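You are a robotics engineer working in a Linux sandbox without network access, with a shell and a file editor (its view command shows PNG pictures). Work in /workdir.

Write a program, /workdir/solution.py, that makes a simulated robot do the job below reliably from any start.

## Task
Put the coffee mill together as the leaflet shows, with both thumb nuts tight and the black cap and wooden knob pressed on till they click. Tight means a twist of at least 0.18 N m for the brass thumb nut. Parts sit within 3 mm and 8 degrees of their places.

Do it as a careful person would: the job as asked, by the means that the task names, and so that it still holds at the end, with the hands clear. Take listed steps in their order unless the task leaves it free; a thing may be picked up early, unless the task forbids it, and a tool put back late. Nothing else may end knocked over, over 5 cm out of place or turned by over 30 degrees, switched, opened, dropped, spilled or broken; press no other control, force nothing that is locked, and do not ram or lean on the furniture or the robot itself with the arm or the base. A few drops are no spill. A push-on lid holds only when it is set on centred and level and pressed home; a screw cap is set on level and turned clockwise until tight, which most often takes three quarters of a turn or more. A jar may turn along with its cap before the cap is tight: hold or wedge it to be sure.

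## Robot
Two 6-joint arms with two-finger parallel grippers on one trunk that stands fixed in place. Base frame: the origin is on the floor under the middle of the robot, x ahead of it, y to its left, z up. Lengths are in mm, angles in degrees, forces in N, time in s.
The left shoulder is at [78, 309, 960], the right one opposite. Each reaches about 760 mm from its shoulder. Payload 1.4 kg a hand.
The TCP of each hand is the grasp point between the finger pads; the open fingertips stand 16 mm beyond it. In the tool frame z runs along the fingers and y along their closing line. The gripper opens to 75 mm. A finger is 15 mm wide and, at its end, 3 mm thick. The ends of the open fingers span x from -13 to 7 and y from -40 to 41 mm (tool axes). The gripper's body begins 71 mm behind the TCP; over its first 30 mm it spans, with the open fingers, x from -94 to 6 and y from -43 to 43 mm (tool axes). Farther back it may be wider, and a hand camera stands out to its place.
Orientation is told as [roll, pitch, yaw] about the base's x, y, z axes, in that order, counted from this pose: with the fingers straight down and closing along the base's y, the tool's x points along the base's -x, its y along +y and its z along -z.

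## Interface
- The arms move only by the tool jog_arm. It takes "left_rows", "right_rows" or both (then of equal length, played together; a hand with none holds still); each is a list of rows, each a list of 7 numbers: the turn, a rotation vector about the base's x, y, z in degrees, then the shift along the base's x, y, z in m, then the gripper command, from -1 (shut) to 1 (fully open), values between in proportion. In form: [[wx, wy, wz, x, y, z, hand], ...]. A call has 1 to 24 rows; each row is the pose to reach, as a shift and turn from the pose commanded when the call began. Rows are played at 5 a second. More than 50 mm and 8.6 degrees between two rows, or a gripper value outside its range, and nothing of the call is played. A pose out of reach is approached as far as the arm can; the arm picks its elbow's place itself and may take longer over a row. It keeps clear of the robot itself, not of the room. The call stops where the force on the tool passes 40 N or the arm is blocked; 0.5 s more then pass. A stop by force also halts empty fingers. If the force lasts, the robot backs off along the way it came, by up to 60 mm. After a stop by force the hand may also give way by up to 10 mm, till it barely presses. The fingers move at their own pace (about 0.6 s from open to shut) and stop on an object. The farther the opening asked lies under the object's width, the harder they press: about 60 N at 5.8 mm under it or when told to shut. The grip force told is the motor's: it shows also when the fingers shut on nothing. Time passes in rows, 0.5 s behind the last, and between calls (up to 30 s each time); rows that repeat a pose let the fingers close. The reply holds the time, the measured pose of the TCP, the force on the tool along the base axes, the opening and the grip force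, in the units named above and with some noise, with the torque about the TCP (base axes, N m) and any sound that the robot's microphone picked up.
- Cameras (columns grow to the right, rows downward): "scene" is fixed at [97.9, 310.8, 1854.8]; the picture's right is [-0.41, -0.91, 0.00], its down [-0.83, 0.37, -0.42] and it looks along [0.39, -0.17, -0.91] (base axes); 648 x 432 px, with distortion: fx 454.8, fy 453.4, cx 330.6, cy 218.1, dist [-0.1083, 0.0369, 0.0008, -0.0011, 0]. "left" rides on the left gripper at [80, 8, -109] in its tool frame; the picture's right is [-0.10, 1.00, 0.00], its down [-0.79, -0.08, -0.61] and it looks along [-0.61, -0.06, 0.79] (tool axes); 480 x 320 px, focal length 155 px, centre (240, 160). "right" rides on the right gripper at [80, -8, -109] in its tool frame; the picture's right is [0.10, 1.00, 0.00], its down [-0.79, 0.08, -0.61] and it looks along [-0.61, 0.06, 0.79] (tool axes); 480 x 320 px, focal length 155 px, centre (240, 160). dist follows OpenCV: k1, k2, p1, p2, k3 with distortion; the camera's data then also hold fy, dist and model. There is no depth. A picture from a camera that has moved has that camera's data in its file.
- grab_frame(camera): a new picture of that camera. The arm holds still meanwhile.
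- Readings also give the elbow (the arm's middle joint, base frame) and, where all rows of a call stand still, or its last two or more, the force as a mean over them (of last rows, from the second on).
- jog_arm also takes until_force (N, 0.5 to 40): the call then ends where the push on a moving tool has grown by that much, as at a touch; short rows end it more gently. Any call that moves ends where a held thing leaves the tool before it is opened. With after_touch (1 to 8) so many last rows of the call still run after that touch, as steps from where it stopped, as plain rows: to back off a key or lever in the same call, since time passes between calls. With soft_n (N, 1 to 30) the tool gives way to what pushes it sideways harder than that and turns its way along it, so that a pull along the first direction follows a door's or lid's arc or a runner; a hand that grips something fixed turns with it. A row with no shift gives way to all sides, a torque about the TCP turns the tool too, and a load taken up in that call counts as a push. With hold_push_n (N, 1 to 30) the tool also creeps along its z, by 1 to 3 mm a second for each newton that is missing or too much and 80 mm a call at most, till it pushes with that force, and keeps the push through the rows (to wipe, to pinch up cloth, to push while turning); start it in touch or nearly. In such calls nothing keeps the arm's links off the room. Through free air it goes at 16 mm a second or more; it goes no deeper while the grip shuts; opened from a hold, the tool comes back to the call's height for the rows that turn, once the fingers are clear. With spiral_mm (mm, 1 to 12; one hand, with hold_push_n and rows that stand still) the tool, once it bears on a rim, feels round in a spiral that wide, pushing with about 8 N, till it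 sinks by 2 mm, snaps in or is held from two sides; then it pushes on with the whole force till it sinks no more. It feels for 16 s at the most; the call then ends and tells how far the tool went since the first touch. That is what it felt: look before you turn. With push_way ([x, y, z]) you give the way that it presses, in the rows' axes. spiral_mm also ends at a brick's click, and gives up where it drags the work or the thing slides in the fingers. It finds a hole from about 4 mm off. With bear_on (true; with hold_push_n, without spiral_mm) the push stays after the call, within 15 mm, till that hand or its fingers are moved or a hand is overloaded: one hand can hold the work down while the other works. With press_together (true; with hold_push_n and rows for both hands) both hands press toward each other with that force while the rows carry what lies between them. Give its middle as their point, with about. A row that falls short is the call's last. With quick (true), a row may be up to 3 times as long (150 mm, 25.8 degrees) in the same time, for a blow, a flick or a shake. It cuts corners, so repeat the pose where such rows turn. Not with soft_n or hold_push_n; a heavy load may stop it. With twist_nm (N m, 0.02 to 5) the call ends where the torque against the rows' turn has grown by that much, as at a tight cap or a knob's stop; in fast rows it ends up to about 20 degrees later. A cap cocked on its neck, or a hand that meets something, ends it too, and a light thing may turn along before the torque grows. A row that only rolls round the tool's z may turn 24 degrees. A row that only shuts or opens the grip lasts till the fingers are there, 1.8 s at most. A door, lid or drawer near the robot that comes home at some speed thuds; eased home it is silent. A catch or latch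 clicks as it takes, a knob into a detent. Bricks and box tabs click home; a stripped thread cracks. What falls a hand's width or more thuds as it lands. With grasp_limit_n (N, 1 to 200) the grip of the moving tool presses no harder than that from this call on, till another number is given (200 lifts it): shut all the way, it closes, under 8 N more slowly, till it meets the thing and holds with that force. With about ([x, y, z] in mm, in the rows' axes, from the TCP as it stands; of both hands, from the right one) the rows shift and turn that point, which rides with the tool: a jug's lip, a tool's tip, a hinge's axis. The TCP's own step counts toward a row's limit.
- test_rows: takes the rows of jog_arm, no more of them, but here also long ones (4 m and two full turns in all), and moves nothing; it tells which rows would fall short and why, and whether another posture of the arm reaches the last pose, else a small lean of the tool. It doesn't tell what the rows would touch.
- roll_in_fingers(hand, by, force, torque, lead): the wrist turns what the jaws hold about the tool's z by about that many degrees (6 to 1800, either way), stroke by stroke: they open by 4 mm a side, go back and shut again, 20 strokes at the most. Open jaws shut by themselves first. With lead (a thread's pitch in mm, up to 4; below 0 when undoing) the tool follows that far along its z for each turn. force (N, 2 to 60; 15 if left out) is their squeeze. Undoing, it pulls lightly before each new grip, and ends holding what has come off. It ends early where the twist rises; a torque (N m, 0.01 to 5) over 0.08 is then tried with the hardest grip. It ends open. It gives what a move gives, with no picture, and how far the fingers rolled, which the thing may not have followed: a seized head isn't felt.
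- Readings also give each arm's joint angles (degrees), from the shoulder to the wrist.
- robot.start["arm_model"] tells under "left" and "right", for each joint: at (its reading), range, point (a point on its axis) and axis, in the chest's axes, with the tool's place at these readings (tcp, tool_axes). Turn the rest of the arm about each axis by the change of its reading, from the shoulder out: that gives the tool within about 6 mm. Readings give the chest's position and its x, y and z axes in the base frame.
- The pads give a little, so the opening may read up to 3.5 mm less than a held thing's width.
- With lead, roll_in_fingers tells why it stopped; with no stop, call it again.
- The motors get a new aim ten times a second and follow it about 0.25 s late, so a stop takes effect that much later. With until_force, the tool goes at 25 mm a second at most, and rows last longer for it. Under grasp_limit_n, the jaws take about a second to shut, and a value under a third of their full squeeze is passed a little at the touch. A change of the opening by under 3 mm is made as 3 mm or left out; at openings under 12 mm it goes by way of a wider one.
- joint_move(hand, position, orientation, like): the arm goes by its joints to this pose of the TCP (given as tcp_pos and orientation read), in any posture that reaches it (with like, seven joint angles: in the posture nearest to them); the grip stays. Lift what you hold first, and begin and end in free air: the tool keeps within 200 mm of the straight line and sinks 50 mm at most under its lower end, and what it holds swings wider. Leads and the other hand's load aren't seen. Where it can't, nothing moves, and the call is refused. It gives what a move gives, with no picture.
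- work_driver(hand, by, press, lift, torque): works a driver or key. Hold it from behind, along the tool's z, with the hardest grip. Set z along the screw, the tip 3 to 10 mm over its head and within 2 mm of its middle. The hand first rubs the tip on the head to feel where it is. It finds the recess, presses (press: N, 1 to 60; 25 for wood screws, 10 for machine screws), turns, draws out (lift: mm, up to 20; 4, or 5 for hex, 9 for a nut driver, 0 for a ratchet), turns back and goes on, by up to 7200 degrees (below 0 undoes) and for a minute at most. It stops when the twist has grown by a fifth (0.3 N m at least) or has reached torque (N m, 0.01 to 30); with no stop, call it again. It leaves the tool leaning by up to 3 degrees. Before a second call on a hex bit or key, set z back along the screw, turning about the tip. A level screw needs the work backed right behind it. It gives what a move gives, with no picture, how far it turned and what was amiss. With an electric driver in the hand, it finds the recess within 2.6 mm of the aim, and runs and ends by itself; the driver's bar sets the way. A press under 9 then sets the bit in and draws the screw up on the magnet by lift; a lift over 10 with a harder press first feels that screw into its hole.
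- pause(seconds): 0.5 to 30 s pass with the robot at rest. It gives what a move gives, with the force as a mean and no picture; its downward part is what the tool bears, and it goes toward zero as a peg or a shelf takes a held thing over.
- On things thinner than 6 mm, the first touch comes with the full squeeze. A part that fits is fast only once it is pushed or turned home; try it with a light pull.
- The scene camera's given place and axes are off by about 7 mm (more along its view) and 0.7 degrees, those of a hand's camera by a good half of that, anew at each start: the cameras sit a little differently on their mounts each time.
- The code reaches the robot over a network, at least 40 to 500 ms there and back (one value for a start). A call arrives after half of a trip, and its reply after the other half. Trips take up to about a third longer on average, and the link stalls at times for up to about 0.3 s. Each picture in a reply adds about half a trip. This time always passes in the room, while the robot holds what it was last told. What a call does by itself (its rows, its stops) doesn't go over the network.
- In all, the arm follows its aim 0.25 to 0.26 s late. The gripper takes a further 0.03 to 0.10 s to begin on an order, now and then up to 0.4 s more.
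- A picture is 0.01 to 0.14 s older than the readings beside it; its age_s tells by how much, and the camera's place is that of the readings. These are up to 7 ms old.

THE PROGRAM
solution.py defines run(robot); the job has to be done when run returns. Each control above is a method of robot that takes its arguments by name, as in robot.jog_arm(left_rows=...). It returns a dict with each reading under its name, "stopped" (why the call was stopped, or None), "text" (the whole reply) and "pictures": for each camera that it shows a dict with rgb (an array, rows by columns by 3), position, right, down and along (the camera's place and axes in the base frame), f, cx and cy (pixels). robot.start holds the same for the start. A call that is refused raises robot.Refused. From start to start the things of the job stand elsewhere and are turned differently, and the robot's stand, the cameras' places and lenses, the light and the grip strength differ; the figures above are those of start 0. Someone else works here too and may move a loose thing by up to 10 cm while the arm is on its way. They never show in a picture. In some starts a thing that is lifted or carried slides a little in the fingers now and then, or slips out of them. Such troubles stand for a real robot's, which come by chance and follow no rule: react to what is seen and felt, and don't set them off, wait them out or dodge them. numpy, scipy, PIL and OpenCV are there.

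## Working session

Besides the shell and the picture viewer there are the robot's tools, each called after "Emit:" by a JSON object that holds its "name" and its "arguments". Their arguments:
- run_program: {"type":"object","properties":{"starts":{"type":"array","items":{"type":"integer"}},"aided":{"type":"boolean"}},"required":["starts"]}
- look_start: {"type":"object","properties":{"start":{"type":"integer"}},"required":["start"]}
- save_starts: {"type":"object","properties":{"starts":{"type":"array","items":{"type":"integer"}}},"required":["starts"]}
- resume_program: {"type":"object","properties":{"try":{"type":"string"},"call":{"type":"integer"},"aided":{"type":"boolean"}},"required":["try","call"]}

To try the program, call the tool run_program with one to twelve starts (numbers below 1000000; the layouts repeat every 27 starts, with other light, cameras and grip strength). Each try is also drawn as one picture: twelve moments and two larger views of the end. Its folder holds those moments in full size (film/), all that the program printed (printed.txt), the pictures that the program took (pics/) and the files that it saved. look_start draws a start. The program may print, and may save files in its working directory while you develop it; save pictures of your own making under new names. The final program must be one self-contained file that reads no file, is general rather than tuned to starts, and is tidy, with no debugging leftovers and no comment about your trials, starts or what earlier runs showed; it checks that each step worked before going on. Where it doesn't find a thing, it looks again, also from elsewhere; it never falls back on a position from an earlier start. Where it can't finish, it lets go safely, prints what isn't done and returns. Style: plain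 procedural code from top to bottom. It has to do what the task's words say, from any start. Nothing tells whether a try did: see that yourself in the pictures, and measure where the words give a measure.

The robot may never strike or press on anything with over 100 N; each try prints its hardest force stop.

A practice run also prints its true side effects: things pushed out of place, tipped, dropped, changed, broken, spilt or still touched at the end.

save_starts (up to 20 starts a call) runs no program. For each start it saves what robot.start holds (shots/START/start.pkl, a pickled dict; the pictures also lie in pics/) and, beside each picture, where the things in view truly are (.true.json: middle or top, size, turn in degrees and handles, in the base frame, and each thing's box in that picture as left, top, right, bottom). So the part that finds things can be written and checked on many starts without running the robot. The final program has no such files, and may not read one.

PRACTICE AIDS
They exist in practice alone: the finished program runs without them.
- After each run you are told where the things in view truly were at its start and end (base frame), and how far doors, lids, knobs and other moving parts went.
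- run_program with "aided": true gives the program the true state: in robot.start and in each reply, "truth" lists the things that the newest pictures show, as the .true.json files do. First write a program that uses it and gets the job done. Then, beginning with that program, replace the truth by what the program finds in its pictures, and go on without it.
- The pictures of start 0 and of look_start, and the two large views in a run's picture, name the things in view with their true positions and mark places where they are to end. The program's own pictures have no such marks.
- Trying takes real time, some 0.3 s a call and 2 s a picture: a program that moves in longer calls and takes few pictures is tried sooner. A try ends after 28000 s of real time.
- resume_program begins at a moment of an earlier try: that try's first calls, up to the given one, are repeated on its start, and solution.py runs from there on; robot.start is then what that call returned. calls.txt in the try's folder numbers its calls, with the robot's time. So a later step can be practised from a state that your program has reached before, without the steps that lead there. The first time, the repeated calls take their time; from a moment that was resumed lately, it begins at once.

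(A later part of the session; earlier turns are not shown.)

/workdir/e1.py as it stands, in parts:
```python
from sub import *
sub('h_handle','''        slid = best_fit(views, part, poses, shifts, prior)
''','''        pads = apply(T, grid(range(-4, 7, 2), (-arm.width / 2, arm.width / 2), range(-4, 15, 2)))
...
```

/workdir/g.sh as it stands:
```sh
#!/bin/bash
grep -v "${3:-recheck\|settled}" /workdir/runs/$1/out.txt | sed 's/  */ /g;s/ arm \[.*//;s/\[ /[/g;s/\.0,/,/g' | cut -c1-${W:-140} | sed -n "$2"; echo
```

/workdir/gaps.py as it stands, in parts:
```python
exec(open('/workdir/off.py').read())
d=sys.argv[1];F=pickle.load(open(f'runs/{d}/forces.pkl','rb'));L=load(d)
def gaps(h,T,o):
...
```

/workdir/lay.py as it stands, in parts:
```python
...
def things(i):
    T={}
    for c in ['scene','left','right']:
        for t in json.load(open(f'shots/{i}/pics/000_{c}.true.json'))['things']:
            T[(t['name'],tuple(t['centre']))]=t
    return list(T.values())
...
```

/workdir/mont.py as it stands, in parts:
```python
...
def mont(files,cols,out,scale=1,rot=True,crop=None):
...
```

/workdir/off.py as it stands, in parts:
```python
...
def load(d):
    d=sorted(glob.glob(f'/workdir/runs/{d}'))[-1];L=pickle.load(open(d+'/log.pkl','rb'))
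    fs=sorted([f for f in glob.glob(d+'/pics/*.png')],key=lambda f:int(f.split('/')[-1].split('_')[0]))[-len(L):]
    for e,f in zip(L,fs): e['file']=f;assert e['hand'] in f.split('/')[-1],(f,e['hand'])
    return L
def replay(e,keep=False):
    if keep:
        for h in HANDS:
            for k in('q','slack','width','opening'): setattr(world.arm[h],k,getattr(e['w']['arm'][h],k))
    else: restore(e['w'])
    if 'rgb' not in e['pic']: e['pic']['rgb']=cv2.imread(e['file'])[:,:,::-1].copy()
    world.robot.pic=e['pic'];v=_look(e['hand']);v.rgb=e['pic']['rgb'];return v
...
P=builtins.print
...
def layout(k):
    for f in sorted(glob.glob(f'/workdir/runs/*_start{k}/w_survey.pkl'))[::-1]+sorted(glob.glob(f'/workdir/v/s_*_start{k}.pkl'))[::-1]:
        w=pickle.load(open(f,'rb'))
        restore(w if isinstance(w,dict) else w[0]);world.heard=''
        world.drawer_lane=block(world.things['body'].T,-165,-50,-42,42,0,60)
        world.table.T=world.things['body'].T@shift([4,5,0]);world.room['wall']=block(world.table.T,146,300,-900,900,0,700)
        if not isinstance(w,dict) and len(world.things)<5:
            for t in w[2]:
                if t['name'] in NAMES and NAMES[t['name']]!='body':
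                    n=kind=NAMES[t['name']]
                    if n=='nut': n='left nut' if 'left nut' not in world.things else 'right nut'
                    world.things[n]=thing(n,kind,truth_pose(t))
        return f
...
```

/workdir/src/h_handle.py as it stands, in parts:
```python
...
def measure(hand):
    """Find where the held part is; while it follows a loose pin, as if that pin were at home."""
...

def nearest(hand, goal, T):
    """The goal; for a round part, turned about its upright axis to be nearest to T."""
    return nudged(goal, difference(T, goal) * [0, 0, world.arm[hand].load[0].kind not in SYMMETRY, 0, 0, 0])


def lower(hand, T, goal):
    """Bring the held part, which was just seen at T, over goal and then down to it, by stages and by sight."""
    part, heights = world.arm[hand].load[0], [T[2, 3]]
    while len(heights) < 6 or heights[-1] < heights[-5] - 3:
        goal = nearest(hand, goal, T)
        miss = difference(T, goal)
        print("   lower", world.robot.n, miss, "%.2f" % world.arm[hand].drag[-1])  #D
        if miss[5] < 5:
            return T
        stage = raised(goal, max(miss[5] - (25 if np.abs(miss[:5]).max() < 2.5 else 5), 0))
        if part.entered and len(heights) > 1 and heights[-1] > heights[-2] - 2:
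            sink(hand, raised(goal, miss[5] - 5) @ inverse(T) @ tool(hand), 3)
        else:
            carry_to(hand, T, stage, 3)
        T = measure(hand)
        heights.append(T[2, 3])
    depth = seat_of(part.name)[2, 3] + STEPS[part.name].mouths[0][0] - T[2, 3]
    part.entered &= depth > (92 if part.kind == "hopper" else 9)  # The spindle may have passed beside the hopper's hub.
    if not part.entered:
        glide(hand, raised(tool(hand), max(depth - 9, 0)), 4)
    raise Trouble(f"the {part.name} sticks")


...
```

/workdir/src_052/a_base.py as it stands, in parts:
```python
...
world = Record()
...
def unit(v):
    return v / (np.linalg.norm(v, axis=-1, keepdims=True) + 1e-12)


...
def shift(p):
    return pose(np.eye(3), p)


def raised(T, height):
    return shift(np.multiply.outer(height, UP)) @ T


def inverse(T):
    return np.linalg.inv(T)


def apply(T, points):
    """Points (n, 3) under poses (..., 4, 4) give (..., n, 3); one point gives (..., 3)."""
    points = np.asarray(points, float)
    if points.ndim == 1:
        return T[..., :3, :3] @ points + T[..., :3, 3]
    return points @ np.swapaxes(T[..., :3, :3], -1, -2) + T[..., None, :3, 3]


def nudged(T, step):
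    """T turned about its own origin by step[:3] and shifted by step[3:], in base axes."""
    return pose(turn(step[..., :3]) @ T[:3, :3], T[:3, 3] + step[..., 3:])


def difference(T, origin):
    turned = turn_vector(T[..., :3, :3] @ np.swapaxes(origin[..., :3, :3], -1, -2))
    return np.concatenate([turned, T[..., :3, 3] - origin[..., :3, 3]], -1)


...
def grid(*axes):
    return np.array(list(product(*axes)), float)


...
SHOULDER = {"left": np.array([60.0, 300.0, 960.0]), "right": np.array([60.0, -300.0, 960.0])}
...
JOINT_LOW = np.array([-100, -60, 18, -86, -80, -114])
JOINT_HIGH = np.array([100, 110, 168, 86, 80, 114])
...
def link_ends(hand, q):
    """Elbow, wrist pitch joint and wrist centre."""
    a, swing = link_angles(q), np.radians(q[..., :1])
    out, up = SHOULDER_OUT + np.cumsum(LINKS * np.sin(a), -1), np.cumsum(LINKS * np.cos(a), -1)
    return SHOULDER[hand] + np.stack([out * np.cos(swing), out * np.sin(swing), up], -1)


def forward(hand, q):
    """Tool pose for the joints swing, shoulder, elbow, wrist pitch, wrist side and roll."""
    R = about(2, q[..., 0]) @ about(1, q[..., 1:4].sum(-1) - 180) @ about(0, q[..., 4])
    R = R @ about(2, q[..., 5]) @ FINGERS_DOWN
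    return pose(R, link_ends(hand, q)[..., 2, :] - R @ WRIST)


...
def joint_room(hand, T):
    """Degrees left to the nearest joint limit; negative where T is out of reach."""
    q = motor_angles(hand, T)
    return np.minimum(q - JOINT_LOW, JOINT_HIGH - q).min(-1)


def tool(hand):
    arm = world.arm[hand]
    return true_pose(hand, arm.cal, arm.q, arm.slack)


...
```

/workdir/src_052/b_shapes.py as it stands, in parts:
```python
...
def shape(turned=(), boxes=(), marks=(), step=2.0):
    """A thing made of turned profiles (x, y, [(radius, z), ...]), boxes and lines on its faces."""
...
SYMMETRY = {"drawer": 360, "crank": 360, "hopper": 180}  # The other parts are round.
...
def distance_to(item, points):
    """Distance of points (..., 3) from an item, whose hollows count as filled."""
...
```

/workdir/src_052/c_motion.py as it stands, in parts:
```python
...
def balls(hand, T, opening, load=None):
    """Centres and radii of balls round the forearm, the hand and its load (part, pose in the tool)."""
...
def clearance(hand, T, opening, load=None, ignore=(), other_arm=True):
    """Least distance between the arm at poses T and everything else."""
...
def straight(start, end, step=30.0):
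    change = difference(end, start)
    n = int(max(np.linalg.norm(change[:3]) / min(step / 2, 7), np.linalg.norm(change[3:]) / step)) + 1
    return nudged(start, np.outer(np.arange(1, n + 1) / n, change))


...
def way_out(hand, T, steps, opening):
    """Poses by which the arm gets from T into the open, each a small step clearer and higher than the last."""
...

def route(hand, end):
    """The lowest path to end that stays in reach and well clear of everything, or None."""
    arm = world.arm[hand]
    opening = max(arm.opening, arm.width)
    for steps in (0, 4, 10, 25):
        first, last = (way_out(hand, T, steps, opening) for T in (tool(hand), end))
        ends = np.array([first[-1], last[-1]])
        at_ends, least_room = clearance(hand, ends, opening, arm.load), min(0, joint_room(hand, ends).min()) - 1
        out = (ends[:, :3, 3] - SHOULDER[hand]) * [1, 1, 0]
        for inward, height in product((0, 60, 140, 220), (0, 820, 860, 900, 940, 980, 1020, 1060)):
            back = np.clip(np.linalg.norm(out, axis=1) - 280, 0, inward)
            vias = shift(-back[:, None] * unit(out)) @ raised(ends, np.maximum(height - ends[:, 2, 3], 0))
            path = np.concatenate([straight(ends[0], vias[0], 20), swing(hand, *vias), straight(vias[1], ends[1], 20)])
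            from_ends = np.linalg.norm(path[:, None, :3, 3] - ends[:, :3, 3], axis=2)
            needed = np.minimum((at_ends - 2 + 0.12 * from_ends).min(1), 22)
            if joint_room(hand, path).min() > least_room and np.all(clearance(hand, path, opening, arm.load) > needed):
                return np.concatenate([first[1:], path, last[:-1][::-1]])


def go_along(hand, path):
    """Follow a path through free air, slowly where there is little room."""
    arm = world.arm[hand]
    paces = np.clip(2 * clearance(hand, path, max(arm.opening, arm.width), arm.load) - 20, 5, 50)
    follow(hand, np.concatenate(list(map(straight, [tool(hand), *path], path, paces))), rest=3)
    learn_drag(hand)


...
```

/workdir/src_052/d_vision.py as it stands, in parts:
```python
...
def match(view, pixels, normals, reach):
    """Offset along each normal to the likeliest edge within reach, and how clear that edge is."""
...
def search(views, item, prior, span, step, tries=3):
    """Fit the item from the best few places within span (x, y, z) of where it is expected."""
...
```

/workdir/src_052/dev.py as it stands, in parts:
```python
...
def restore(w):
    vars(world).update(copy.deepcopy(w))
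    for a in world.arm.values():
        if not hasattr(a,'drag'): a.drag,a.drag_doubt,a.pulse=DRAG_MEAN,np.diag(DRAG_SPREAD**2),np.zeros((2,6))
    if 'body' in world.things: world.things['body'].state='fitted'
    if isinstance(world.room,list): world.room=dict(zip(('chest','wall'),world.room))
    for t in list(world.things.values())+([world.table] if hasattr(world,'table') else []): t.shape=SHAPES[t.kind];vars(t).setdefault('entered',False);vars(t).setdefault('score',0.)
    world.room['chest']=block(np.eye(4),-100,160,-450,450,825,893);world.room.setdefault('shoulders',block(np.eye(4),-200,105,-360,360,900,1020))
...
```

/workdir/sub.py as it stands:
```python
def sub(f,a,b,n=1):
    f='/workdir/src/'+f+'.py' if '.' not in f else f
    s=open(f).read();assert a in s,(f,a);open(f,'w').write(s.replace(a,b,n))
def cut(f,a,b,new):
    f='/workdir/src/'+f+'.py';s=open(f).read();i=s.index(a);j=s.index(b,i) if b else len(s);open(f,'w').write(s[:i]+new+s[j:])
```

```bash
cd /workdir; cat > dr.py <<'E'
from off import *
import re
for f in sorted(glob.glob('runs/0[345]*/out.txt')):
    ls=open(f).read().split('\n');d=f[:-8]
    for i,l in enumerate(ls):
        if l.startswith('Trouble') and 'left the tool' in l:
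            m=re.match(r" TROUBLE at (\d+) \[(.*?)\]",ls[i+1])
            if not m or not os.path.exists(d+'/w_survey.pkl'): continue
            n=int(m[1]);h=l.split()[2];w=pickle.load(open(d+'/w_survey.pkl','rb'));B=w['things']['body'].T
            Fo=[x for x in pickle.load(open(d+'/forces.pkl','rb')) if x[0]==h and x[1]<=n]
            p=[apply(inverse(B),forward(h,x[3])[:3,3]).round() for x in Fo[-3:]]
            fo=next((x for x in ls[i:] if x.startswith('  examine')),'');t=re.search(r"\[\(\[(.*?)\], (\S+), (\S+),",fo)
            end=apply(inverse(B),np.array(t[1].split(','),float)).round() if t else None
            P(d[5:],fo.split()[1:2],h,re.search(r'row (\d+)',l)[1],m[2].replace("'",'').split(', ')[-6:-4],*p,'->',end,t and t[3],'OK' if any(x.startswith('MARK knob') for x in ls) else 'FAIL')
E
python dr.py | sed 's/  */ /g;s/\. / /g;s/\.\]/]/g'
```

```text
043_start32 [] left 8 ['move_away', 'pick'] [88 5 30] [88 4 32] [92 3 75] -> None None FAIL
044_start33 [] right 6 ['fetch', 'pick'] [-107 -91 18] [-107 -91 18] [-101 -89 66] -> None None FAIL
044_start33 [] right 7 ['fetch', 'pick'] [ 36 -460 40] [ 35 -460 39] [ 42 -457 95] -> None None FAIL
044_start35 [] left 5 ['install', 'set_on'] [-101 -220 30] [ -98 -220 74] [-125 -193 149] -> None None FAIL
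044_start37 [] left 7 ['install', 'set_on'] [-102 528 48] [-106 525 82] [-131 508 219] -> None None OK
044_start37 [] right 5 ['fetch', 'pick'] [-77 195 19] [-76 195 19] [-72 199 70] -> None None OK
045_start13 ['ring'] right 4 ['put_down', 'travel'] [ 94 -171 17] [ 94 -172 54] [ 61 -181 125] -> [ 67 -169 9] 0 FAIL
045_start13 ['hopper'] left 7 ['move_away', 'pick'] [ -49 -242 44] [ -49 -242 44] [ -41 -252 111] -> [ -54 -239 23] 0 FAIL
045_start9 ['drawer'] right 7 ['start_drawer', 'carry_to'] [-147 -401 98] [-141 18 107] [-140 19 85] -> [-109 3 21] 0 FAIL
048_start59 ['right'] right 6 ['set_on', 'travel'] [ -89 -190 17] [ -88 -189 57] [ -61 -164 125] -> None None OK
048_start59 ['knob'] right 21 ['set_on', 'travel'] [-203 -246 17] [-202 -246 56] [-109 -190 212] -> [ 38 -292 14] 90 OK
048_start67 ['spindle'] left 6 ['fetch', 'pick'] [-35 194 103] [-35 195 103] [-29 195 150] -> [-29 194 66] 0 OK
048_start67 ['spindle'] left 5 ['fetch', 'pick'] [-83 279 108] [-83 279 108] [-81 280 147] -> [-85 283 66] 0 OK
048_start67 ['left'] left 6 ['set_on', 'travel'] [-147 63 20] [-146 64 59] [-122 62 160] -> [ 18 -428 9] 0 OK
049_start103 ['ring'] left 6 ['fetch', 'pick'] [-53 222 24] [-53 222 24] [-52 223 66] -> [-53 224 9] 0 OK
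049_start105 ['crank'] left 7 ['fetch', 'pick'] [ 111 -200 25] [ 111 -199 25] [ 117 -203 77] -> [ 99 -242 15] 0 OK
049_start106 ['crank'] left 7 ['fetch', 'pick'] [-145 -159 22] [-145 -159 22] [-140 -163 70] -> [-165 -195 15] 0 OK
049_start108 ['crank'] left 7 ['fetch', 'pick'] [-190 -146 33] [-189 -145 33] [-186 -147 79] -> [-201 -171 15] 0 OK
049_start108 ['crank'] left 7 ['fetch', 'pick'] [-209 -135 39] [-209 -134 39] [-201 -140 90] -> [-188 -162 15] 0 OK
049_start109 ['ring'] right 6 ['fetch', 'pick'] [ -47 -509 27] [ -47 -509 27] [ -42 -511 72] -> [ -41 -507 9] 0 OK
050_start112 ['right'] right 8 ['set_on', 'travel'] [-182 -438 12] [-181 -439 54] [ -36 -252 111] -> [-4 67 92] 0 OK
050_start112 ['right'] right 5 ['fetch', 'pick'] [ -59 -323 13] [ -59 -323 13] [ -55 -322 53] -> [-4 67 92] 0 OK
050_start113 ['hopper'] right 7 ['set_on', 'travel'] [-138 -481 38] [-143 -478 72] [-133 -482 203] -> [-138 -499 23] 0 OK
050_start118 ['hopper'] right 8 ['set_on', 'travel'] [ -72 -511 38] [ -79 -507 72] [ -70 -509 219] -> [ -83 -505 23] 0 OK
050_start121 ['bush'] right 1 ['free_hands'] [ 83 -128 16] [ 84 -126 17] [ 85 -126 18] -> [ 47 -221 9] 0 OK
050_start122 ['lid'] right 6 ['fetch', 'pick'] [-227 198 49] [-228 198 49] [-225 200 97] -> [-217 195 12] 0 OK
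051_start124 ['ring'] left 5 ['set_on', 'travel'] [-54 225 24] [-53 225 66] [-93 218 133] -> [-74 214 9] 0 OK
051_start124 ['ring'] left 6 ['fetch', 'pick'] [-75 214 25] [-75 215 25] [-73 215 68] -> [-72 215 9] 0 OK
051_start132 [] right 4 ['install'] [ -6 -52 127] [ 5 -57 126] [ 6 -50 136] -> None None OK
053_start217 ['ring'] right 7 ['move_away', 'pick'] [ 89 -142 31] [ 89 -142 31] [ 93 -140 79] -> [ 89 -137 9] 0 OK
053_start220 ['crank'] left 8 ['set_on', 'travel'] [ -66 -246 30] [ -63 -245 73] [ -75 -136 130] -> [ -74 -189 15] 0 OK
053_start221 ['spindle'] left 8 ['set_on', 'travel'] [-130 362 70] [-128 363 110] [-155 325 205] -> [-666 205 -730] 96 FAIL
053_start222 ['right'] right 5 ['fetch', 'pick'] [ -57 -471 19] [ -57 -471 19] [ -53 -471 64] -> [-3 69 92] 0 OK
```

```bash
cd /workdir; f() { grep -v "watch\|MARK" runs/$1/out.txt | sed 's/  */ /g;s/ arm \[.*//;s/\[ /[/g;s/\.0,/,/g' | grep -B$2 -A$3 "$4" | cut -c1-150; echo ======; }; f 053_start217 7 4 'Trouble: the spindle'; f 053_start218 4 2 'force\b.*N\|stopped in row'; f 053_start212 6 1 '^Trouble';  f 053_start215 6 1 '^Trouble'
```

```text
 away push ring right [79.46 -34.24] 0.86 [26. 38. 98. -11. 4. 2.]
 examine ring 4 [0.59 0.43 0.48] propped 0.61 1 [-3.59 -25.94] [109, 111, 113, 115] [([572, -87, 749.0], -62, 0, 0.0)]
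 away push ring right [79.75 -80.26] 0.85 [23. 34. 105. -14. -2. -2.]
 examine ring 4 [0.51 0.31 0.4 ] propped 0.54 0 [-4.01 -4.36] [117, 119, 121, 123] [([570, -112, 749.0], -84, 0, 0.0)]
 in hand 0.32 0.42 109 [-0.13 -7.45 0.16 -3.14 -0.02 19.8 ]
 sink 480 0 [6.27 -9.69 9.7 ] [1.91 -1.5 0.05]
 down [1.91 -1.5 0.05 6.27 9.69 10.7 ]
Trouble: the spindle does not get down to the table
 TROUBLE at 480 ['clear_away', 'move_away', 'make_room', 'push_out', 'put_down'] [[([570, -112, 749.0], -84, 0, 0.0)]]
 in hand 0.36 0.36 108 [0.29 1.62 -0.23 0.6 -0.41 0.46]
 sink 486 0 [5.27 -3.56 9.4 ] [0.99 -0.84 -0.16]
 sink 487 1 [2.91 -0.78 8.18] [0.37 -0.32 -0.16]
 sink 488 2 [-0.63 -3.44 7.57] [0.76 0.25 0.38]
 down [0.76 0.25 0.38 -0.63 3.44 8.57]
Trouble: the spindle does not get down to the table
 TROUBLE at 488 ['free_hands', 'put_down'] [[([570, -112, 749.0], -84, 0, 0.0)]]
 in hand 0.30 0.51 121 [-0.14 -0.57 0.14 8.94 -0.18 4.4 ]
 down [1.12 -0.86 0.03 4.68 5.99 -0.09]
 plan spindle right True 0.86 0.99 0.95 w 9 lean 1>0 [52. 60. 61. 4. 4. 2.]
======
 bear 17 [-1.01 1.06 0.06 -5.14 -3.98 -9.49] [0.8, 0.1, 15.3]
 bear 20 [-1.14 1.25 0.05 -6.05 -4.68 -12.53] [0.8, 0.6, 20.1]
 bear 23 [-1.31 1.52 0.01 -7.38 -5.44 -14.85] [0.6, -0.8, 22.3]
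 bear 26 [-1.62 1.87 0.06 -8.26 -6.1 -18.89] [-0.3, 1.2, 23.7]
 KEY 1630 stopped in row 3 (right hand) the force on the tool passed its limit at 40 N (the readings are from after the stop); the commanded pose is n
 borne 29 
 in hand guide 0.55 71 [-0.29 -0.57 -0.47 -0.03 0.11 0.03]
======
 plan bush left True 0.19 0.98 0.30 w 26 lean 0>0 [-61. 79. 37. 16. -0. -0.]
 recheck 0.66 67 [0. 2.11 -0.01 0.11]
 recheck 0.63 63 [1.76 1.29 -0.38 0.65]
 recheck 0.61 56 [1.16 0.91 -3.76 -0.06]
 settled [-0.21 0.88 -0.16 0.93 -1.82 7.39]
 width 0.0 36.5
Trouble: the fingers missed the bush
 TROUBLE at 1441 ['install', 'set_on', 'fetch', 'pick'] [[([386, -291, 749.0], -164, 0, 0.0)]]
======
 plan crank right False 0.21 0.94 0.88 w 23 lean 0>0 [-5. 25. 129. 26. 0. 35.]
 recheck 0.42 55 [0.04 7.48 -0.04 0.08]
 recheck 0.34 56 [-0.05 0.77 0.03 -0.15]
 recheck 0.31 62 [-0.14 -1.38 -0.05 -0.39]
 settled [-0.01 0.35 0.2 -0.32 0.24 -0.45]
 width 7.2 50.1
Trouble: the fingers missed the crank
 TROUBLE at 1609 ['install', 'set_on', 'fetch', 'pick'] [[([363, -349, 755.0], -179, 0, 0.0)]]
======
```

```bash
cd /workdir; W=130 ./g.sh 053_start219 '/MARK cap/,$p' 'recheck\|settled\|guide\|watch\|sink\|in hand \(0...\) \1' | head -70
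```

```text
MARK cap 1605
 plan knob right True 0.32 0.75 0.98 w 27 lean 90>0 [15. 27. 138. -22. -16. -20.]
 width 27.1 52.9
 lower 1629 [-0.12 -0.09 -0. -4.34 1.46 16.93] 0.20
 lower 1632 [0.11 -0.42 -0. -1.4 2.02 15.59] 0.37
 lower 1635 [-0.09 -0.25 -0. 0.15 1.69 1.51] 0.50
 aim 1635 [0.79 -0.11 0. -0.03 -1.45 -3.01] 3.4
 aim 1641 [0.95 0.43 0.01 -0.35 0.37 -1.47] 1.1
 aim 1653 [0.01 0.1 0. -0.11 -0.42 -5.63] 1.3
 aim 1658 [-0.18 0.32 0. -0.49 -0.02 -1.42] 1.2
 aim 1665 [0.17 -0.26 -0. 0.05 -0.72 -1.83] 1.6
 aim 1677 [0.16 0.29 0. -0.91 -0.61 -0.97] 2.2
 aim 1689 [1.17 -0.36 0. -0.61 -0.22 -2.35] 1.4
 enter 1704 [-0.06 0.4 -0. -1.25 0.2 -0.73] [([427, 53, 945.0], 147, 3, 185.0)]
 aim 1707 [0.23 -0.68 -0. 0.07 -0.41 4.43] 1.6
 in hand 0.60 0.63 33 [0.04 0.02 0.05 -0.9 -0.05 1.44]
 aim 1719 [-3.3 2.33 0.01 -6.53 -8.89 -6.19] 21.7
 aim 1722 [0.23 0.7 0.01 -2.11 -4.11 2.97] 10.8
 aim 1725 [-0.71 0.99 0.01 -1.3 -0.54 0.85] 3.3
 aim 1737 [-2.72 2.37 0.01 -5.61 -6.74 -12.53] 16.1
 aim 1740 [0.59 0.36 0. -0.94 1.61 7.67] 3.0
 aim 1743 [-0.79 1.22 0.01 -4.08 -3.74 2.34] 10.4
 enter 1751 [1.42 -1.11 -0. 2.29 9.62 3.82] [([428, 59, 945.0], 145, 3, 184.0)]
 aim 1754 [-3.01 2.46 0.01 -5.45 -14.79 -7.02] 36.2
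 aim 1757 [-0.04 0.55 0. 0.57 0.65 0.32] 1.6
 blind 0.49 [-0. 0.01 0. -0.85 -0.13 -0.27]
 aim 1769 [-4.53 4.17 0.03 -9.71 -11.52 -17.92] 28.2
 aim 1772 [-0.2 2.05 0.01 -4.07 -1.5 3.42] 10.4
 aim 1775 [0.04 1.8 0.01 -4.81 -2.97 2.26] 12.2
 aim 1778 [-0.63 2.54 0.02 -4.57 -2.45 -8.32] 11.1
 aim 1781 [-0.28 1.6 0.01 -3.48 -1.94 -4.39] 8.4
 blind 0.55 [-0. 0.01 0. -1.12 -0.6 1.22]
 enter 1802 [0.02 1.48 -0. -2.83 -0.98 -3.15] [([422, 50, 938.0], 144, 4, 177.0)]
 lower 1802 [0.02 1.48 -0. -2.83 -0.98 16.35] 0.76
 lower 1805 [-0.46 -1.92 -0. 1.82 -2.41 17.7 ] 0.30
 lower 1808 [1.77 -2.69 -0. 4.05 3.02 18.33] 0.30
 KEY 1810 right hand out of reach, approached as far as the arm can row 1 (row 1: joint 4 at its end (1 is at the shoulder); short
 KEY 1813 right hand out of reach, approached as far as the arm can row 2 (row 2: joint 4 at its end (1 is at the shoulder); short
 lower 1819 [0.53 -2.31 0. 4.01 7. 19.6 ] 0.30
 lower 1860 [0.43 -1.79 -0. -5.03 1.29 18.09] 0.30
Trouble: the knob sticks
 TROUBLE at 1865 ['install', 'set_on', 'lower'] [[([442, 59, 944.0], 144, 4, 182.0)]]
 KEY 1867 left hand out of reach, approached as far as the arm can row 6 (row 6: the arm would meet the other arm; short by 5.0 mm
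Trouble: the left arm was stopped: out of reach
 TROUBLE at 1869 ['free_hands', 'put_down', 'park', 'travel', 'go_along', 'follow', 'play', 'play'] [[([442, 59, 944.0], 144, 4, 1
 KEY 1870 the right forearm leant on something, up to 5 N 
 down [0.2 -0.2 0.04 0.6 0.22 0.27]
 plan knob left True 0.69 0.83 0.98 w 27 lean 90>0 [-58. 42. 117. 36. 27. -60.]
 width 27.1 53.0
 lower 1902 [-1.58 -0.33 0. -17.41 5.75 19.49] 0.20
 lower 1905 [-1.05 -1.51 -0. -1.81 -3.66 14. ] 0.04
 lower 1908 [0.21 1.09 -0. -1.31 -0.95 6.04] -0.07
 lower 1911 [0.23 1.01 -0. -1.14 -0.63 -2.29] -0.13
 aim 1911 [-0.74 -1.7 0. 1.51 0.36 0.79] 3.7
 aim 1915 [-1.62 -1.03 -0.01 -0.09 -0.45 0.08] 1.1
 aim 1919 [-1.1 -0.83 -0. -0.11 0.11 -0.48] 0.4
 enter 1922 [1.62 1.55 -0. -0.3 -0.95 -4.34] [([443, 51, 941.0], 149, 4, 179.0)]
 lower 1922 [1.62 1.55 -0. -0.3 -0.95 15.16] -0.13
 lower 1925 [0.71 0.29 -0. 18.12 -1.66 -6.16] -0.05
 seated 1927 [0.78 0.3 -0. 18.17 -1.75 -1.25] [([442, 52, 924.0], 149, 2, 163.0)]
 INSPECT knob 0.71 85 4.3 [1.17 -1.71 3.13] [([442, 51, 923.0], 149, 4, 161.0)]
 path right 0.09457795258488538 [22.56 49.4 112.6 -72. 57.44 -90. ]
 KEY 1943 heard snap
 pinched 46.5 53.2 snap [-0.36 0.1 0.15 0.27 -0.64 -0.64] [3.27 2.14 10.6 0.07 -0.42 -0.26]
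 INSPECT knob 0.60 29 1.9 [0.05 -1.62 1.67] [([426, 51, 925.0], 139, 1, 164.0)]
MARK knob 1956
END 4102 147
```

```bash
cd /workdir; grep -h "leant\|would meet" runs/0[45]*/out.txt /dev/null -H | cut -c1-230 | tail -12; cat > t1.py <<'E'
from off import *
L=load('053_start219');fs=[]
for k,e in enumerate(L):
    if e['n'] in (1628,1629,1718,1719,1768,1769,1859,1860):
        replay(e);fs.append(e['file'])
        if e['hand']=='right':
            P(e['n'],world.arm['right'].q.round(),world.arm['left'].q.round(),tool('right')[:3,3].round(),tool('left')[:3,3].round())
            a,ra=balls('right',tool('right'),27);b,rb=balls('left',tool('left'),75)
            g=np.linalg.norm(a[:,None]-b,axis=2)-ra[:,None]-rb;P('  arms',g.min().round(),{n:(round((distance_to(t,a)-ra).min()),int((distance_to(t,a)-ra).argmin())-len(a)) for n,t in {**world.room,'body':world.things['body']}.items()},'table',(a[:,2]-ra).min()-740, link_ends('right',world.arm['right'].q).round().tolist())
mont(fs[2:4]+[cv2.imread(f)[::-1,::-1] for f in sorted(glob.glob('runs/053_start219/film/*'))[-2:-1]],3,'v/a.png')
E
python t1.py; ls runs/053_start219/film; sed -n '1719p' runs/053_start219/calls.txt
```

```text
runs/043_start29/out.txt:   KEY 89 the right forearm leant on something, up to 10 N 
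runs/043_start40/out.txt:   KEY 89 the left forearm leant on something, up to 18 N 
runs/043_start40/out.txt:   KEY 90 the left forearm leant on something, up to 14 N 
runs/043_start40/out.txt:   KEY 91 the left forearm leant on something, up to 13 N 
runs/044_start29/out.txt:   KEY 75 the right forearm leant on something, up to 59 N 
runs/044_start29/out.txt:   KEY 76 the right forearm leant on something, up to 26 N 
runs/044_start29/out.txt:   KEY 78 the right forearm leant on something, up to 12 N 
runs/044_start29/out.txt:   KEY 80 the right forearm leant on something, up to 5 N 
runs/047_start22/out.txt:   KEY 241 left hand out of reach, approached as far as the arm can row 21 (row 21: the arm would meet the robot's body; short by 4.0 mm and 3.0 degrees)
runs/049_start107/out.txt:   KEY 613 right hand out of reach, approached as far as the arm can row 2 (row 2: the arm would meet the other arm; short by 18.0 mm and 4.0 degrees)
runs/053_start219/out.txt:   KEY 1867 left hand out of reach, approached as far as the arm can row 6 (row 6: the arm would meet the other arm; short by 5.0 mm and 1.0 degrees)
runs/053_start219/out.txt:   KEY 1870 the right forearm leant on something, up to 5 N 
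1628 [ 63.  41.  68.  59. -45. 105.] [ -9.  24.  73.  75. -36. -63.] [415.  45. 976.] [ 440.  165. 1005.]
  arms 40.0 {'chest': (139, -14), 'shoulders': (114, -1), 'wall': (145, -54), 'body': (57, -24)} table 206.7976282872596 [[146.0, -127.0, 1159.0], [259.0, 97.0, 1136.0], [265.0, 110.0, 1063.0]]
1718 [ 63.  61.  33.  85. -45.  83.] [ -9.  24.  73.  75. -36. -63.] [422.  51. 965.] [ 440.  165. 1004.]
  arms 10.0 {'chest': (145, -14), 'shoulders': (96, -1), 'wall': (136, -54), 'body': (53, -26)} table 194.6675598415427 [[175.0, -76.0, 1087.0], [288.0, 145.0, 1128.0], [288.0, 146.0, 1054.0]]
1768 [ 63.  61.  32.  85. -46.  81.] [ -9.  24.  73.  75. -36. -63.] [423.  52. 974.] [ 440.  165. 1004.]
  arms 10.0 {'chest': (149, -14), 'shoulders': (97, -1), 'wall': (135, -54), 'body': (56, -27)} table 201.3725027359692 [[174.0, -77.0, 1089.0], [286.0, 144.0, 1135.0], [287.0, 146.0, 1061.0]]
1859 [ 62.  62.  37.  84. -45.  83.] [ -8.  24.  73.  75. -36. -63.] [422.  44. 945.] [ 440.  165. 1005.]
  arms 17.0 {'chest': (138, -14), 'shoulders': (94, -1), 'wall': (137, -54), 'body': (46, -13)} table 175.24299684054256 [[177.0, -77.0, 1086.0], [294.0, 146.0, 1107.0], [292.0, 143.0, 1033.0]]
00_0s.png
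01_66s.png
02_160s.png
03_273s.png
04_528s.png
05_809s.png
06_1109s.png
07_1368s.png
08_1871s.png
09_2302s.png
10_2979s.png
11_3216s.png
1719 2798.5 s grab_frame
```

View /workdir/v/a.png

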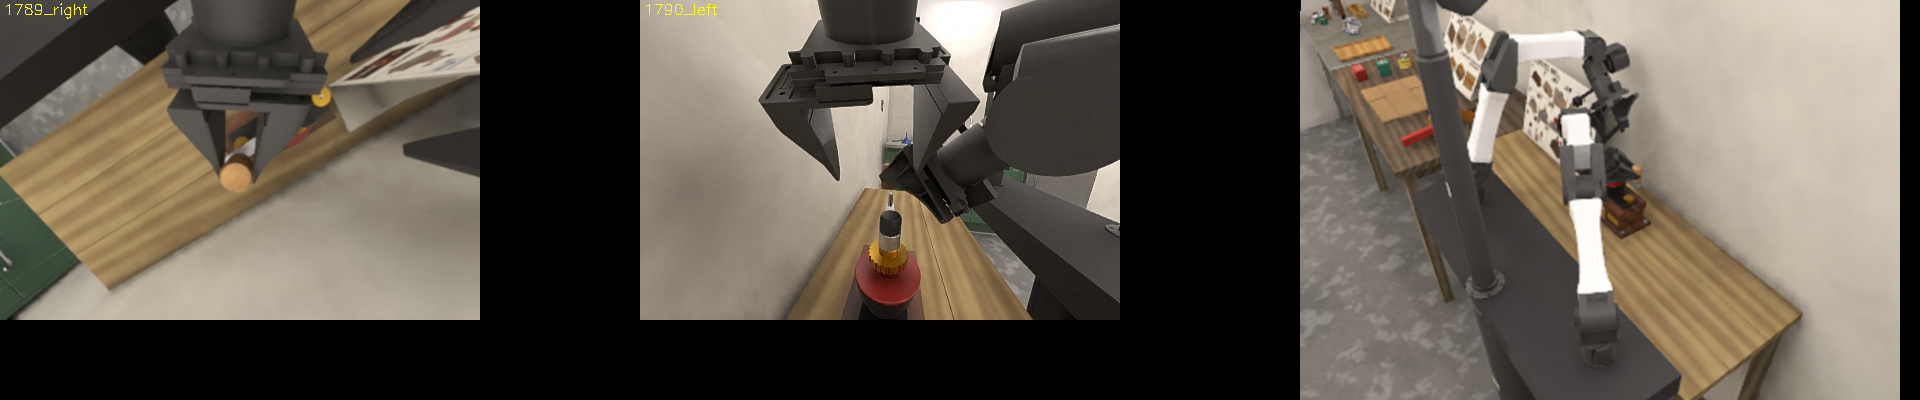

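```bash
cd /workdir; cat > yd.py <<'E'
from off import *
import collections
D=collections.defaultdict(list)
for d in sorted(glob.glob('runs/049*')+glob.glob('runs/05[013]*')):
    L=pickle.load(open(d+'/log.pkl','rb'));cur=[];segs=[]
    for k,e in enumerate(L):
        a=e['w']['arm'][e['hand']]
        if 'watch' in e['by']: cur=[];segs.append(cur)
        if a.load and 'measure' in e['by']: cur.append((a.load[0].kind,forward(e['hand'],a.q),np.minimum(a.q-JOINT_LOW,JOINT_HIGH-a.q).min(),a.load[1]))
    for s in segs:
        if s: y=[difference(x[1],s[0][1])[2] for x in s];D[s[0][0]].append((int(np.abs(y).max()),len(s),int(s[0][2]),int(min(x[2] for x in s)),d[14:]))
for k in D: P(k,np.median([x[0] for x in D[k]]),sorted(D[k])[-5:])
E
python yd.py
```

```text
drawer 0.0 [(2, 25, 51, 50, '116'), (3, 13, 43, 42, '215'), (3, 13, 48, 36, '116'), (3, 21, 46, 19, '102'), (4, 22, 44, 42, '107')]
ring 0.0 [(2, 7, 33, 31, '144'), (2, 8, 19, 0, '122'), (2, 8, 33, 30, '110'), (2, 8, 66, 65, '118'), (10, 33, 56, 54, '116')]
spindle 0.0 [(1, 10, 31, 31, '107'), (2, 7, 27, 27, '111'), (2, 8, 25, 25, '109'), (2, 8, 30, 30, '220'), (2, 9, 27, 27, '112')]
hopper 0.5 [(2, 15, 26, 26, '219'), (2, 19, 26, 26, '100'), (3, 13, 25, 25, '101'), (3, 19, 36, 36, '113'), (5, 12, 25, 25, '111')]
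nut 0.0 [(3, 7, 34, 34, '103'), (3, 11, 47, 47, '118'), (3, 21, 31, 30, '107'), (4, 7, 27, 27, '219'), (4, 14, 37, 37, '114')]
bush 1.0 [(3, 14, 60, 60, '215'), (3, 15, 64, 54, '105'), (3, 16, 6, 6, '219'), (3, 19, 14, 11, '111'), (7, 24, 63, 62, '217')]
lid 1.0 [(2, 10, 26, 26, '200'), (2, 11, 24, 24, '125'), (2, 21, 22, 22, '113'), (3, 12, 16, 16, '102'), (4, 10, 28, 28, '215')]
dial 1.0 [(3, 15, 20, 17, '102'), (3, 18, 29, 28, '219'), (5, 17, 25, -1, '115'), (6, 19, 31, 19, '110'), (8, 16, 33, 32, '116')]
crank 1.0 [(2, 16, 30, 30, '212'), (3, 18, 26, 26, '112'), (3, 20, 18, 18, '110'), (4, 12, 24, 24, '120'), (5, 28, 56, 47, '213')]
cap 0.0 [(2, 6, 29, 29, '213'), (2, 8, 25, 25, '125'), (2, 9, 25, 25, '200'), (3, 12, 39, 39, '126'), (4, 16, 17, 17, '214')]
knob 0.0 [(2, 8, 45, 30, '124'), (2, 9, 9, 9, '111'), (3, 8, 31, 19, '104'), (10, 15, 51, 40, '113'), (16, 34, 9, 0, '219')]
```

```bash
cd /workdir; cat > e2.py <<'E'
from sub import *
sub('h_handle','''def nearest(hand, goal, T):
    """The goal; for a round part, turned about its upright axis to be nearest to T."""
    return nudged(goal, difference(T, goal) * [0, 0, world.arm[hand].load[0].kind not in SYMMETRY, 0, 0, 0])
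''','''def nearest(hand, goal, T, most=4):
    """The goal; for a round part, turned about its upright axis toward T by so much at most."""
    is_round = world.arm[hand].load[0].kind not in SYMMETRY
    return nudged(goal, np.clip(difference(T, goal), -most, most) * [0, 0, is_round, 0, 0, 0])
''')
sub('i_steps','''    T = measure(hand)
    for k, (height''','''    T = measure(hand)
    seat = nearest(hand, seat, T, 180)
    for k, (height''')
E
python e2.py; cat > rt.py <<'E'
from off import *
import off,collections
src=open('src/c_motion.py').read();src=src[src.index('def route'):src.index('def go_along')].replace('                return np.concatenate([first','                world.how=steps,inward,height;return np.concatenate([first');exec(src,vars(off))
C=collections.Counter()
for d in sorted(glob.glob('runs/053*')):
    L=pickle.load(open(d+'/log.pkl','rb'))
    for e,f in zip(L,L[1:]):
        h=e['hand']
        if e['by'][-1]=='pick' and e['w']['arm'][h].load and f['w']['arm'][h].load:
            restore(f['w']);end=tool(h);restore(e['w']);p=off.route(h,end)
            if p is None: C[None]+=1;continue
            C[world.how[:2]]+=1;part,held=world.arm[h].load
            m=apply(inverse(world.table.T)@p@held,part.shape.middle)
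            if m[:,0].min()<min(m[0,0],m[-1,0])-10: P(d[14:],part.name,h,world.how,m[0].round(),m[m[:,0].argmin()].round(),m[-1].round(),'top %d'%m[:,2].max())
P(C)
E
python rt.py
```

```text
200 left nut left (0, 60, 940) [-177.    3.   67.] [-222.   30.  186.] [-113.  522.   31.] top 186
200 drawer right (0, 60, 900) [ -75. -533.   77.] [-154.  -55.  144.] [-115.  -10.   64.] top 144
200 ring left (0, 60, 900) [-101.  343.   63.] [-147.  325.  144.] [ -7. -10. 110.] top 144
200 spindle left (0, 60, 980) [-103.  416.  120.] [-146.  392.  196.] [ -8. -11. 162.] top 196
200 hopper left (0, 140, 1060) [ -87. -169.   73.] [-185.  -82.  300.] [ -6. -11. 232.] top 300
200 lid right (0, 60, 1020) [-143.  119.   66.] [-172.   73.  262.] [ -2. -11. 221.] top 261
212 bush right (0, 60, 860) [-97.  22.  60.] [-232. -299.  103.] [-191. -297.   29.] top 103
212 drawer right (0, 60, 900) [ -66. -430.   76.] [-166.  -46.  144.] [-119.   -9.   66.] top 144
212 hopper left (0, 60, 1020) [-134. -127.   70.] [-172.  -87.  260.] [ -8.  -8. 230.] top 260
212 left nut left (0, 60, 900) [-155. -246.   65.] [-183. -205.  146.] [ -8.  65. 130.] top 146
212 lid right (0, 60, 1020) [-88. 185.  66.] [-123.  143.  261.] [ -3. -12. 222.] top 261
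212 crank right (0, 60, 940) [  32. -271.   69.] [-213.   70.  191.] [-174.  115.   37.] top 191
212 crank right (0, 60, 980) [-172.  116.   70.] [-207.   75.  231.] [ -7. -53. 225.] top 237
213 drawer right (0, 60, 860) [  14. -383.   71.] [-211.  -22.  104.] [-176.   27.   47.] top 103
213 ring left (0, 60, 860) [-171.  307.   60.] [-213.  283.  104.] [ -7. -11. 110.] top 109
213 hopper left (0, 60, 1020) [-100. -258.   75.] [-137. -219.  260.] [-10. -11. 232.] top 261
213 left nut left (0, 60, 940) [-195. -413.   66.] [-219. -366.  186.] [ -7.  66. 132.] top 186
213 crank left (0, 60, 940) [  94. -260.   74.] [-56. -38. 230.] [  2. -55. 230.] top 229
213 knob left (0, 60, 0) [-157. -132.   56.] [-187. -106.   56.] [  -6. -105.  232.] top 231
214 lid left (0, 60, 940) [-167.   11.   71.] [-193.   25.  183.] [-70. 482.  33.] top 183
214 drawer right (0, 60, 900) [  44. -426.   75.] [-155.  -56.  132.] [-118.   -9.   69.] top 132
214 hopper left (0, 60, 1020) [ -59. -317.   69.] [ -93. -274.  261.] [-12. -10. 230.] top 261
214 lid left (0, 60, 1020) [-71. 476.  69.] [-112.  441.  261.] [ -8. -14. 222.] top 261
214 knob right (0, 60, 0) [-141. -294.   55.] [-178. -309.   55.] [  -7. -102.  230.] top 229
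215 drawer right (0, 60, 900) [ -45. -470.   78.] [-161.  -50.  133.] [-117.   -9.   65.] top 133
215 ring left (0, 60, 940) [-121.  423.   67.] [-170.  405.  185.] [-14.  -8. 105.] top 184
215 spindle left (0, 60, 980) [-157.  330.  123.] [-197.  326.  197.] [ -9. -15. 156.] top 196
215 hopper right (0, 60, 1020) [  23. -327.   76.] [-57. -43. 259.] [ -6. -11. 233.] top 258
215 left nut right (0, 60, 980) [-186. -411.   71.] [-202. -405.  227.] [ -4.  60. 132.] top 227
215 right nut right (0, 60, 0) [  53. -437.   51.] [ -60. -108.  131.] [ -6. -82. 131.] top 130
215 lid left (0, 140, 1020) [-111. -192.   68.] [-188.  -89.  262.] [ -7.  -5. 219.] top 262
215 knob right (0, 60, 900) [  -3. -216.   73.] [-193.   -2.  155.] [-152.   43.   36.] top 154
215 knob left (0, 60, 0) [-167.   56.   57.] [-199.   80.   57.] [  -6. -103.  223.] top 223
216 drawer right (0, 60, 900) [ -59. -444.   81.] [-155.  -52.  145.] [-115.   -8.   64.] top 144
216 spindle left (0, 60, 1060) [ 95. -38. 120.] [-62.  11. 281.] [ -5.  -9. 162.] top 281
216 left nut left (0, 60, 940) [ -48. -241.   66.] [ -88. -206.  187.] [ -8.  64. 129.] top 187
217 drawer right (0, 60, 940) [  60. -320.   77.] [-158.  -54.  185.] [-119.   -9.   66.] top 184
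217 ring right (0, 60, 900) [  68. -157.   61.] [-57. -45. 145.] [-10.  -7. 102.] top 144
217 spindle right (0, 60, 940) [ -80. -510.  120.] [-124. -486.  198.] [ -7.  -4. 161.] top 198
217 hopper left (0, 60, 1020) [ -59. -231.   69.] [ -93. -188.  261.] [ -9.  -4. 226.] top 260
217 lid right (0, 140, 1020) [-136.  170.   63.] [-198.   57.  263.] [ -3. -12. 223.] top 263
217 knob right (0, 60, 0) [ -44. -396.   54.] [ -84. -389.   54.] [  -6. -101.  233.] top 233
218 ring right (0, 60, 900) [  82. -183.   65.] [-148.   87.  145.] [-114.  136.   36.] top 145
218 drawer right (0, 60, 900) [  -7. -404.   78.] [-159.  -51.  145.] [-117.   -8.   67.] top 145
218 left nut right (0, 60, 1020) [  76. -263.   67.] [-49.  27. 266.] [ -4.  67. 133.] top 266
219 hopper left (0, 140, 1060) [  11. -284.   72.] [-112.   38.  300.] [ -8.  -5. 230.] top 300
219 dial left (0, 60, 860) [-110.  393.   63.] [-143.  363.  102.] [ -3.  -6. 222.] top 221
220 hopper left (0, 60, 900) [-133.   17.   72.] [-188.  395.  140.] [-141.  432.   45.] top 140
220 drawer right (0, 60, 900) [  19. -350.   76.] [-179.   50.  133.] [-145.   99.   45.] top 132
220 drawer left (0, 60, 0) [-158.   98.   61.] [-197.  106.   61.] [-116.   -6.   68.] top 67
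221 hopper right (0, 60, 860) [ -19. -276.   69.] [-116. -482.  100.] [ -61. -506.   43.] top 99
221 drawer right (0, 60, 860) [-130. -391.   73.] [-168. -383.  105.] [-114.   -6.   69.] top 105
221 ring left (0, 60, 980) [-69. 387.  64.] [-121.  370.  224.] [ -9. -10. 108.] top 224
222 drawer right (0, 60, 940) [  80. -247.   78.] [-201.  156.  171.] [-171.  208.   46.] top 171
222 drawer left (0, 60, 0) [-198.  214.   61.] [-238.  219.   61.] [-117.   -7.   67.] top 67
222 hopper right (0, 140, 860) [  17. -459.   60.] [-117.  -96.  244.] [ -6. -11. 244.] top 244
222 left nut left (0, 60, 900) [-162. -233.   65.] [-191. -193.  145.] [ -5.  67. 131.] top 145
222 lid left (0, 60, 1020) [-169.  338.   71.] [-221.  322.  261.] [ -8. -13. 222.] top 261
Counter({(0, 0): 112, (0, 60): 57, (0, 140): 5, (4, 0): 3})
```

```bash
cd /workdir; cat > e3.py <<'E'
from sub import *
sub('c_motion','''    """The lowest path to end that stays in reach and well clear of everything, or None."""
    arm = world.arm[hand]
    opening = max(arm.opening, arm.width)
''','''    """The lowest path to end that stays in reach and well clear of everything, or None.

    It may draw in and rise at both ends. A load is kept low and over the table for as long as it can be.
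    """
    arm = world.arm[hand]
    opening = max(arm.opening, arm.width)
    detours = sorted(product((0, 0.3, 0.6, 1) if arm.load else [1], (0, 60, 140, 220), (0, *range(820, 1061, 40))),
                     key=lambda detour: 300 * detour[0] + detour[1])
''')
sub('c_motion','''        for inward, height in product((0, 60, 140, 220), (0, 820, 860, 900, 940, 980, 1020, 1060)):
            back = np.clip(np.linalg.norm(out, axis=1) - 280, 0, inward)
            vias = shift(-back[:, None] * unit(out)) @ raised(ends, np.maximum(height - ends[:, 2, 3], 0))
''','''        for share_at_start, inward, height in detours:
            back = np.clip(np.linalg.norm(out, axis=1) - 280, 0, inward) * [share_at_start ** 2, 1]
            rise = np.maximum(height - ends[:, 2, 3], 0) * [share_at_start, 1]
            vias = shift(-back[:, None] * unit(out)) @ raised(ends, rise)
''')
E
python e3.py; cat > rt.py <<'E'
from off import *
import off,collections
src=open('src_052/c_motion.py').read();src=src[src.index('def route'):src.index('def go_along')].replace('def route','def route0');exec(src,vars(off))
R=[];N=[]
for d in sorted(glob.glob('runs/053*')):
    L=pickle.load(open(d+'/log.pkl','rb'))
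    for e,f in zip(L,L[1:]):
        h=e['hand']
        if e['by'][-1]=='pick' and e['w']['arm'][h].load and f['w']['arm'][h].load:
            restore(f['w']);end=tool(h);restore(e['w']);row=[]
            for r in (off.route0,off.route):
                t=time.time();p=r(h,end);t=time.time()-t;part,held=world.arm[h].load
                m=apply(inverse(world.table.T)@p@held,part.shape.middle);z=apply(p@held,part.shape.edges[:,:3])[...,2].min(1)-740
                row.append([t,z.mean(),z[:len(z)//3].mean(),z.max(),m[:,0].min(),len(p),(z*(m[:,0]<-170)).max()])
            R.append(row);N.append((d[14:],part.name))
R=np.array(R);P(R.mean(0));P(R.max(0))
for k in np.argsort(-R[:,1,-1])[:8]: P(N[k],R[k].round().astype(int).tolist())
E
python rt.py
```

```text
[[   0.09  132.85   93.69  170.65 -143.43   20.68   55.02]
 [   0.15  127.8    71.03  199.53 -137.7    18.08   33.41]]
[[  1.36 226.27 159.88 275.81  -4.69  40.   275.57]
 [  2.73 198.65 116.61 298.58   1.54  37.   255.58]]
('212', 'crank') [[0, 136, 127, 176, -213, 32, 176], [0, 139, 103, 256, -265, 30, 256]]
('212', 'bush') [[0, 78, 79, 94, -232, 21, 94], [0, 144, 117, 254, -191, 27, 254]]
('214', 'lid') [[0, 215, 154, 250, -112, 33, 0], [1, 173, 85, 250, -178, 29, 250]]
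('222', 'drawer') [[0, 122, 114, 151, -201, 29, 150], [0, 140, 112, 230, -201, 29, 230]]
('215', 'knob') [[0, 120, 119, 142, -193, 34, 142], [1, 137, 115, 221, -278, 37, 221]]
('212', 'ring') [[0, 109, 110, 135, -179, 24, 135], [0, 127, 107, 215, -209, 27, 215]]
('214', 'lid') [[0, 140, 139, 172, -193, 36, 172], [0, 120, 84, 212, -175, 33, 212]]
('220', 'hopper') [[0, 98, 96, 117, -188, 30, 117], [1, 122, 96, 196, -188, 31, 196]]
```

```bash
cd /workdir; cat > e4.py <<'E'
from sub import *
cut('c_motion','def route(hand, end):','            path = np.concatenate([straight(ends[0]','''def detours(hand, ends):
    """Pairs of poses, drawn in and raised from the two ends; with a load, those low and well over the table first."""
    load, ways = world.arm[hand].load, grid((0, 60, 140, 220), (0, *range(820, 1061, 40)))
    inward, height = np.moveaxis(np.array(list(product(ways, ways) if load else zip(ways, ways))), 2, 0)
    out = (ends[:, :3, 3] - SHOULDER[hand]) * [1, 1, 0]
    back = np.clip(np.linalg.norm(out, axis=1) - 280, 0, inward)
    pairs = shift(-back[..., None] * unit(out)) @ raised(ends, np.maximum(height - ends[:, 2, 3], 0))
    if load:
        x, _, z = apply(inverse(world.table.T) @ pairs @ load[1], load[0].shape.middle).T
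        pairs = pairs[np.unique([1.3, 1] @ (z + np.minimum(x + 50, 0) ** 2 / 100 + back.T / 10), return_index=True)[1]]
    return pairs


def route(hand, end):
    """The lowest path to end that stays in reach and well clear of everything, or None."""
    arm = world.arm[hand]
    opening = max(arm.opening, arm.width)
    for steps in (0, 4, 10, 25):
        first, last = (way_out(hand, T, steps, opening) for T in (tool(hand), end))
        ends = np.array([first[-1], last[-1]])
        at_ends, least_room = clearance(hand, ends, opening, arm.load), min(0, joint_room(hand, ends).min()) - 1
        pairs = detours(hand, ends)
        for vias in pairs[joint_room(hand, pairs).min(1) > least_room]:
''')
E
python e4.py; sed -n '/^def route/,/^def go_along/p' src/c_motion.py; python rt.py
```

```text
def route(hand, end):
    """The lowest path to end that stays in reach and well clear of everything, or None."""
    arm = world.arm[hand]
    opening = max(arm.opening, arm.width)
    for steps in (0, 4, 10, 25):
        first, last = (way_out(hand, T, steps, opening) for T in (tool(hand), end))
        ends = np.array([first[-1], last[-1]])
        at_ends, least_room = clearance(hand, ends, opening, arm.load), min(0, joint_room(hand, ends).min()) - 1
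        pairs = detours(hand, ends)
        for vias in pairs[joint_room(hand, pairs).min(1) > least_room]:
            path = np.concatenate([straight(ends[0], vias[0], 20), swing(hand, *vias), straight(vias[1], ends[1], 20)])
            from_ends = np.linalg.norm(path[:, None, :3, 3] - ends[:, :3, 3], axis=2)
            needed = np.minimum((at_ends - 2 + 0.12 * from_ends).min(1), 22)
            if joint_room(hand, path).min() > least_room and np.all(clearance(hand, path, opening, arm.load) > needed):
                return np.concatenate([first[1:], path, last[:-1][::-1]])


def go_along(hand, path):
[[   0.1   132.8    93.66  170.55 -143.5    20.71   55.69]
 [   0.38  115.22   66.24  171.84 -136.82   17.6    23.36]]
[[  3.38 226.27 159.88 275.81  -4.69  40.   275.57]
 [ 26.   193.48 124.85 291.53   1.54  33.   182.29]]
('218', 'spindle') [[0, 118, 58, 182, -213, 10, 182], [0, 118, 58, 182, -213, 10, 182]]
('221', 'spindle') [[0, 118, 60, 182, -243, 9, 182], [0, 118, 60, 182, -243, 9, 182]]
('221', 'spindle') [[0, 118, 60, 181, -245, 9, 181], [0, 118, 60, 181, -245, 9, 181]]
('217', 'spindle') [[0, 132, 107, 159, -201, 29, 159], [0, 132, 107, 159, -201, 29, 159]]
('212', 'spindle') [[0, 100, 49, 159, -331, 11, 159], [0, 100, 49, 159, -331, 11, 159]]
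('217', 'spindle') [[0, 133, 111, 159, -204, 29, 159], [0, 133, 111, 159, -204, 29, 159]]
('212', 'spindle') [[0, 101, 51, 159, -332, 10, 159], [0, 101, 51, 159, -332, 10, 159]]
('212', 'spindle') [[0, 98, 58, 154, -305, 26, 154], [0, 98, 58, 154, -305, 26, 154]]
```

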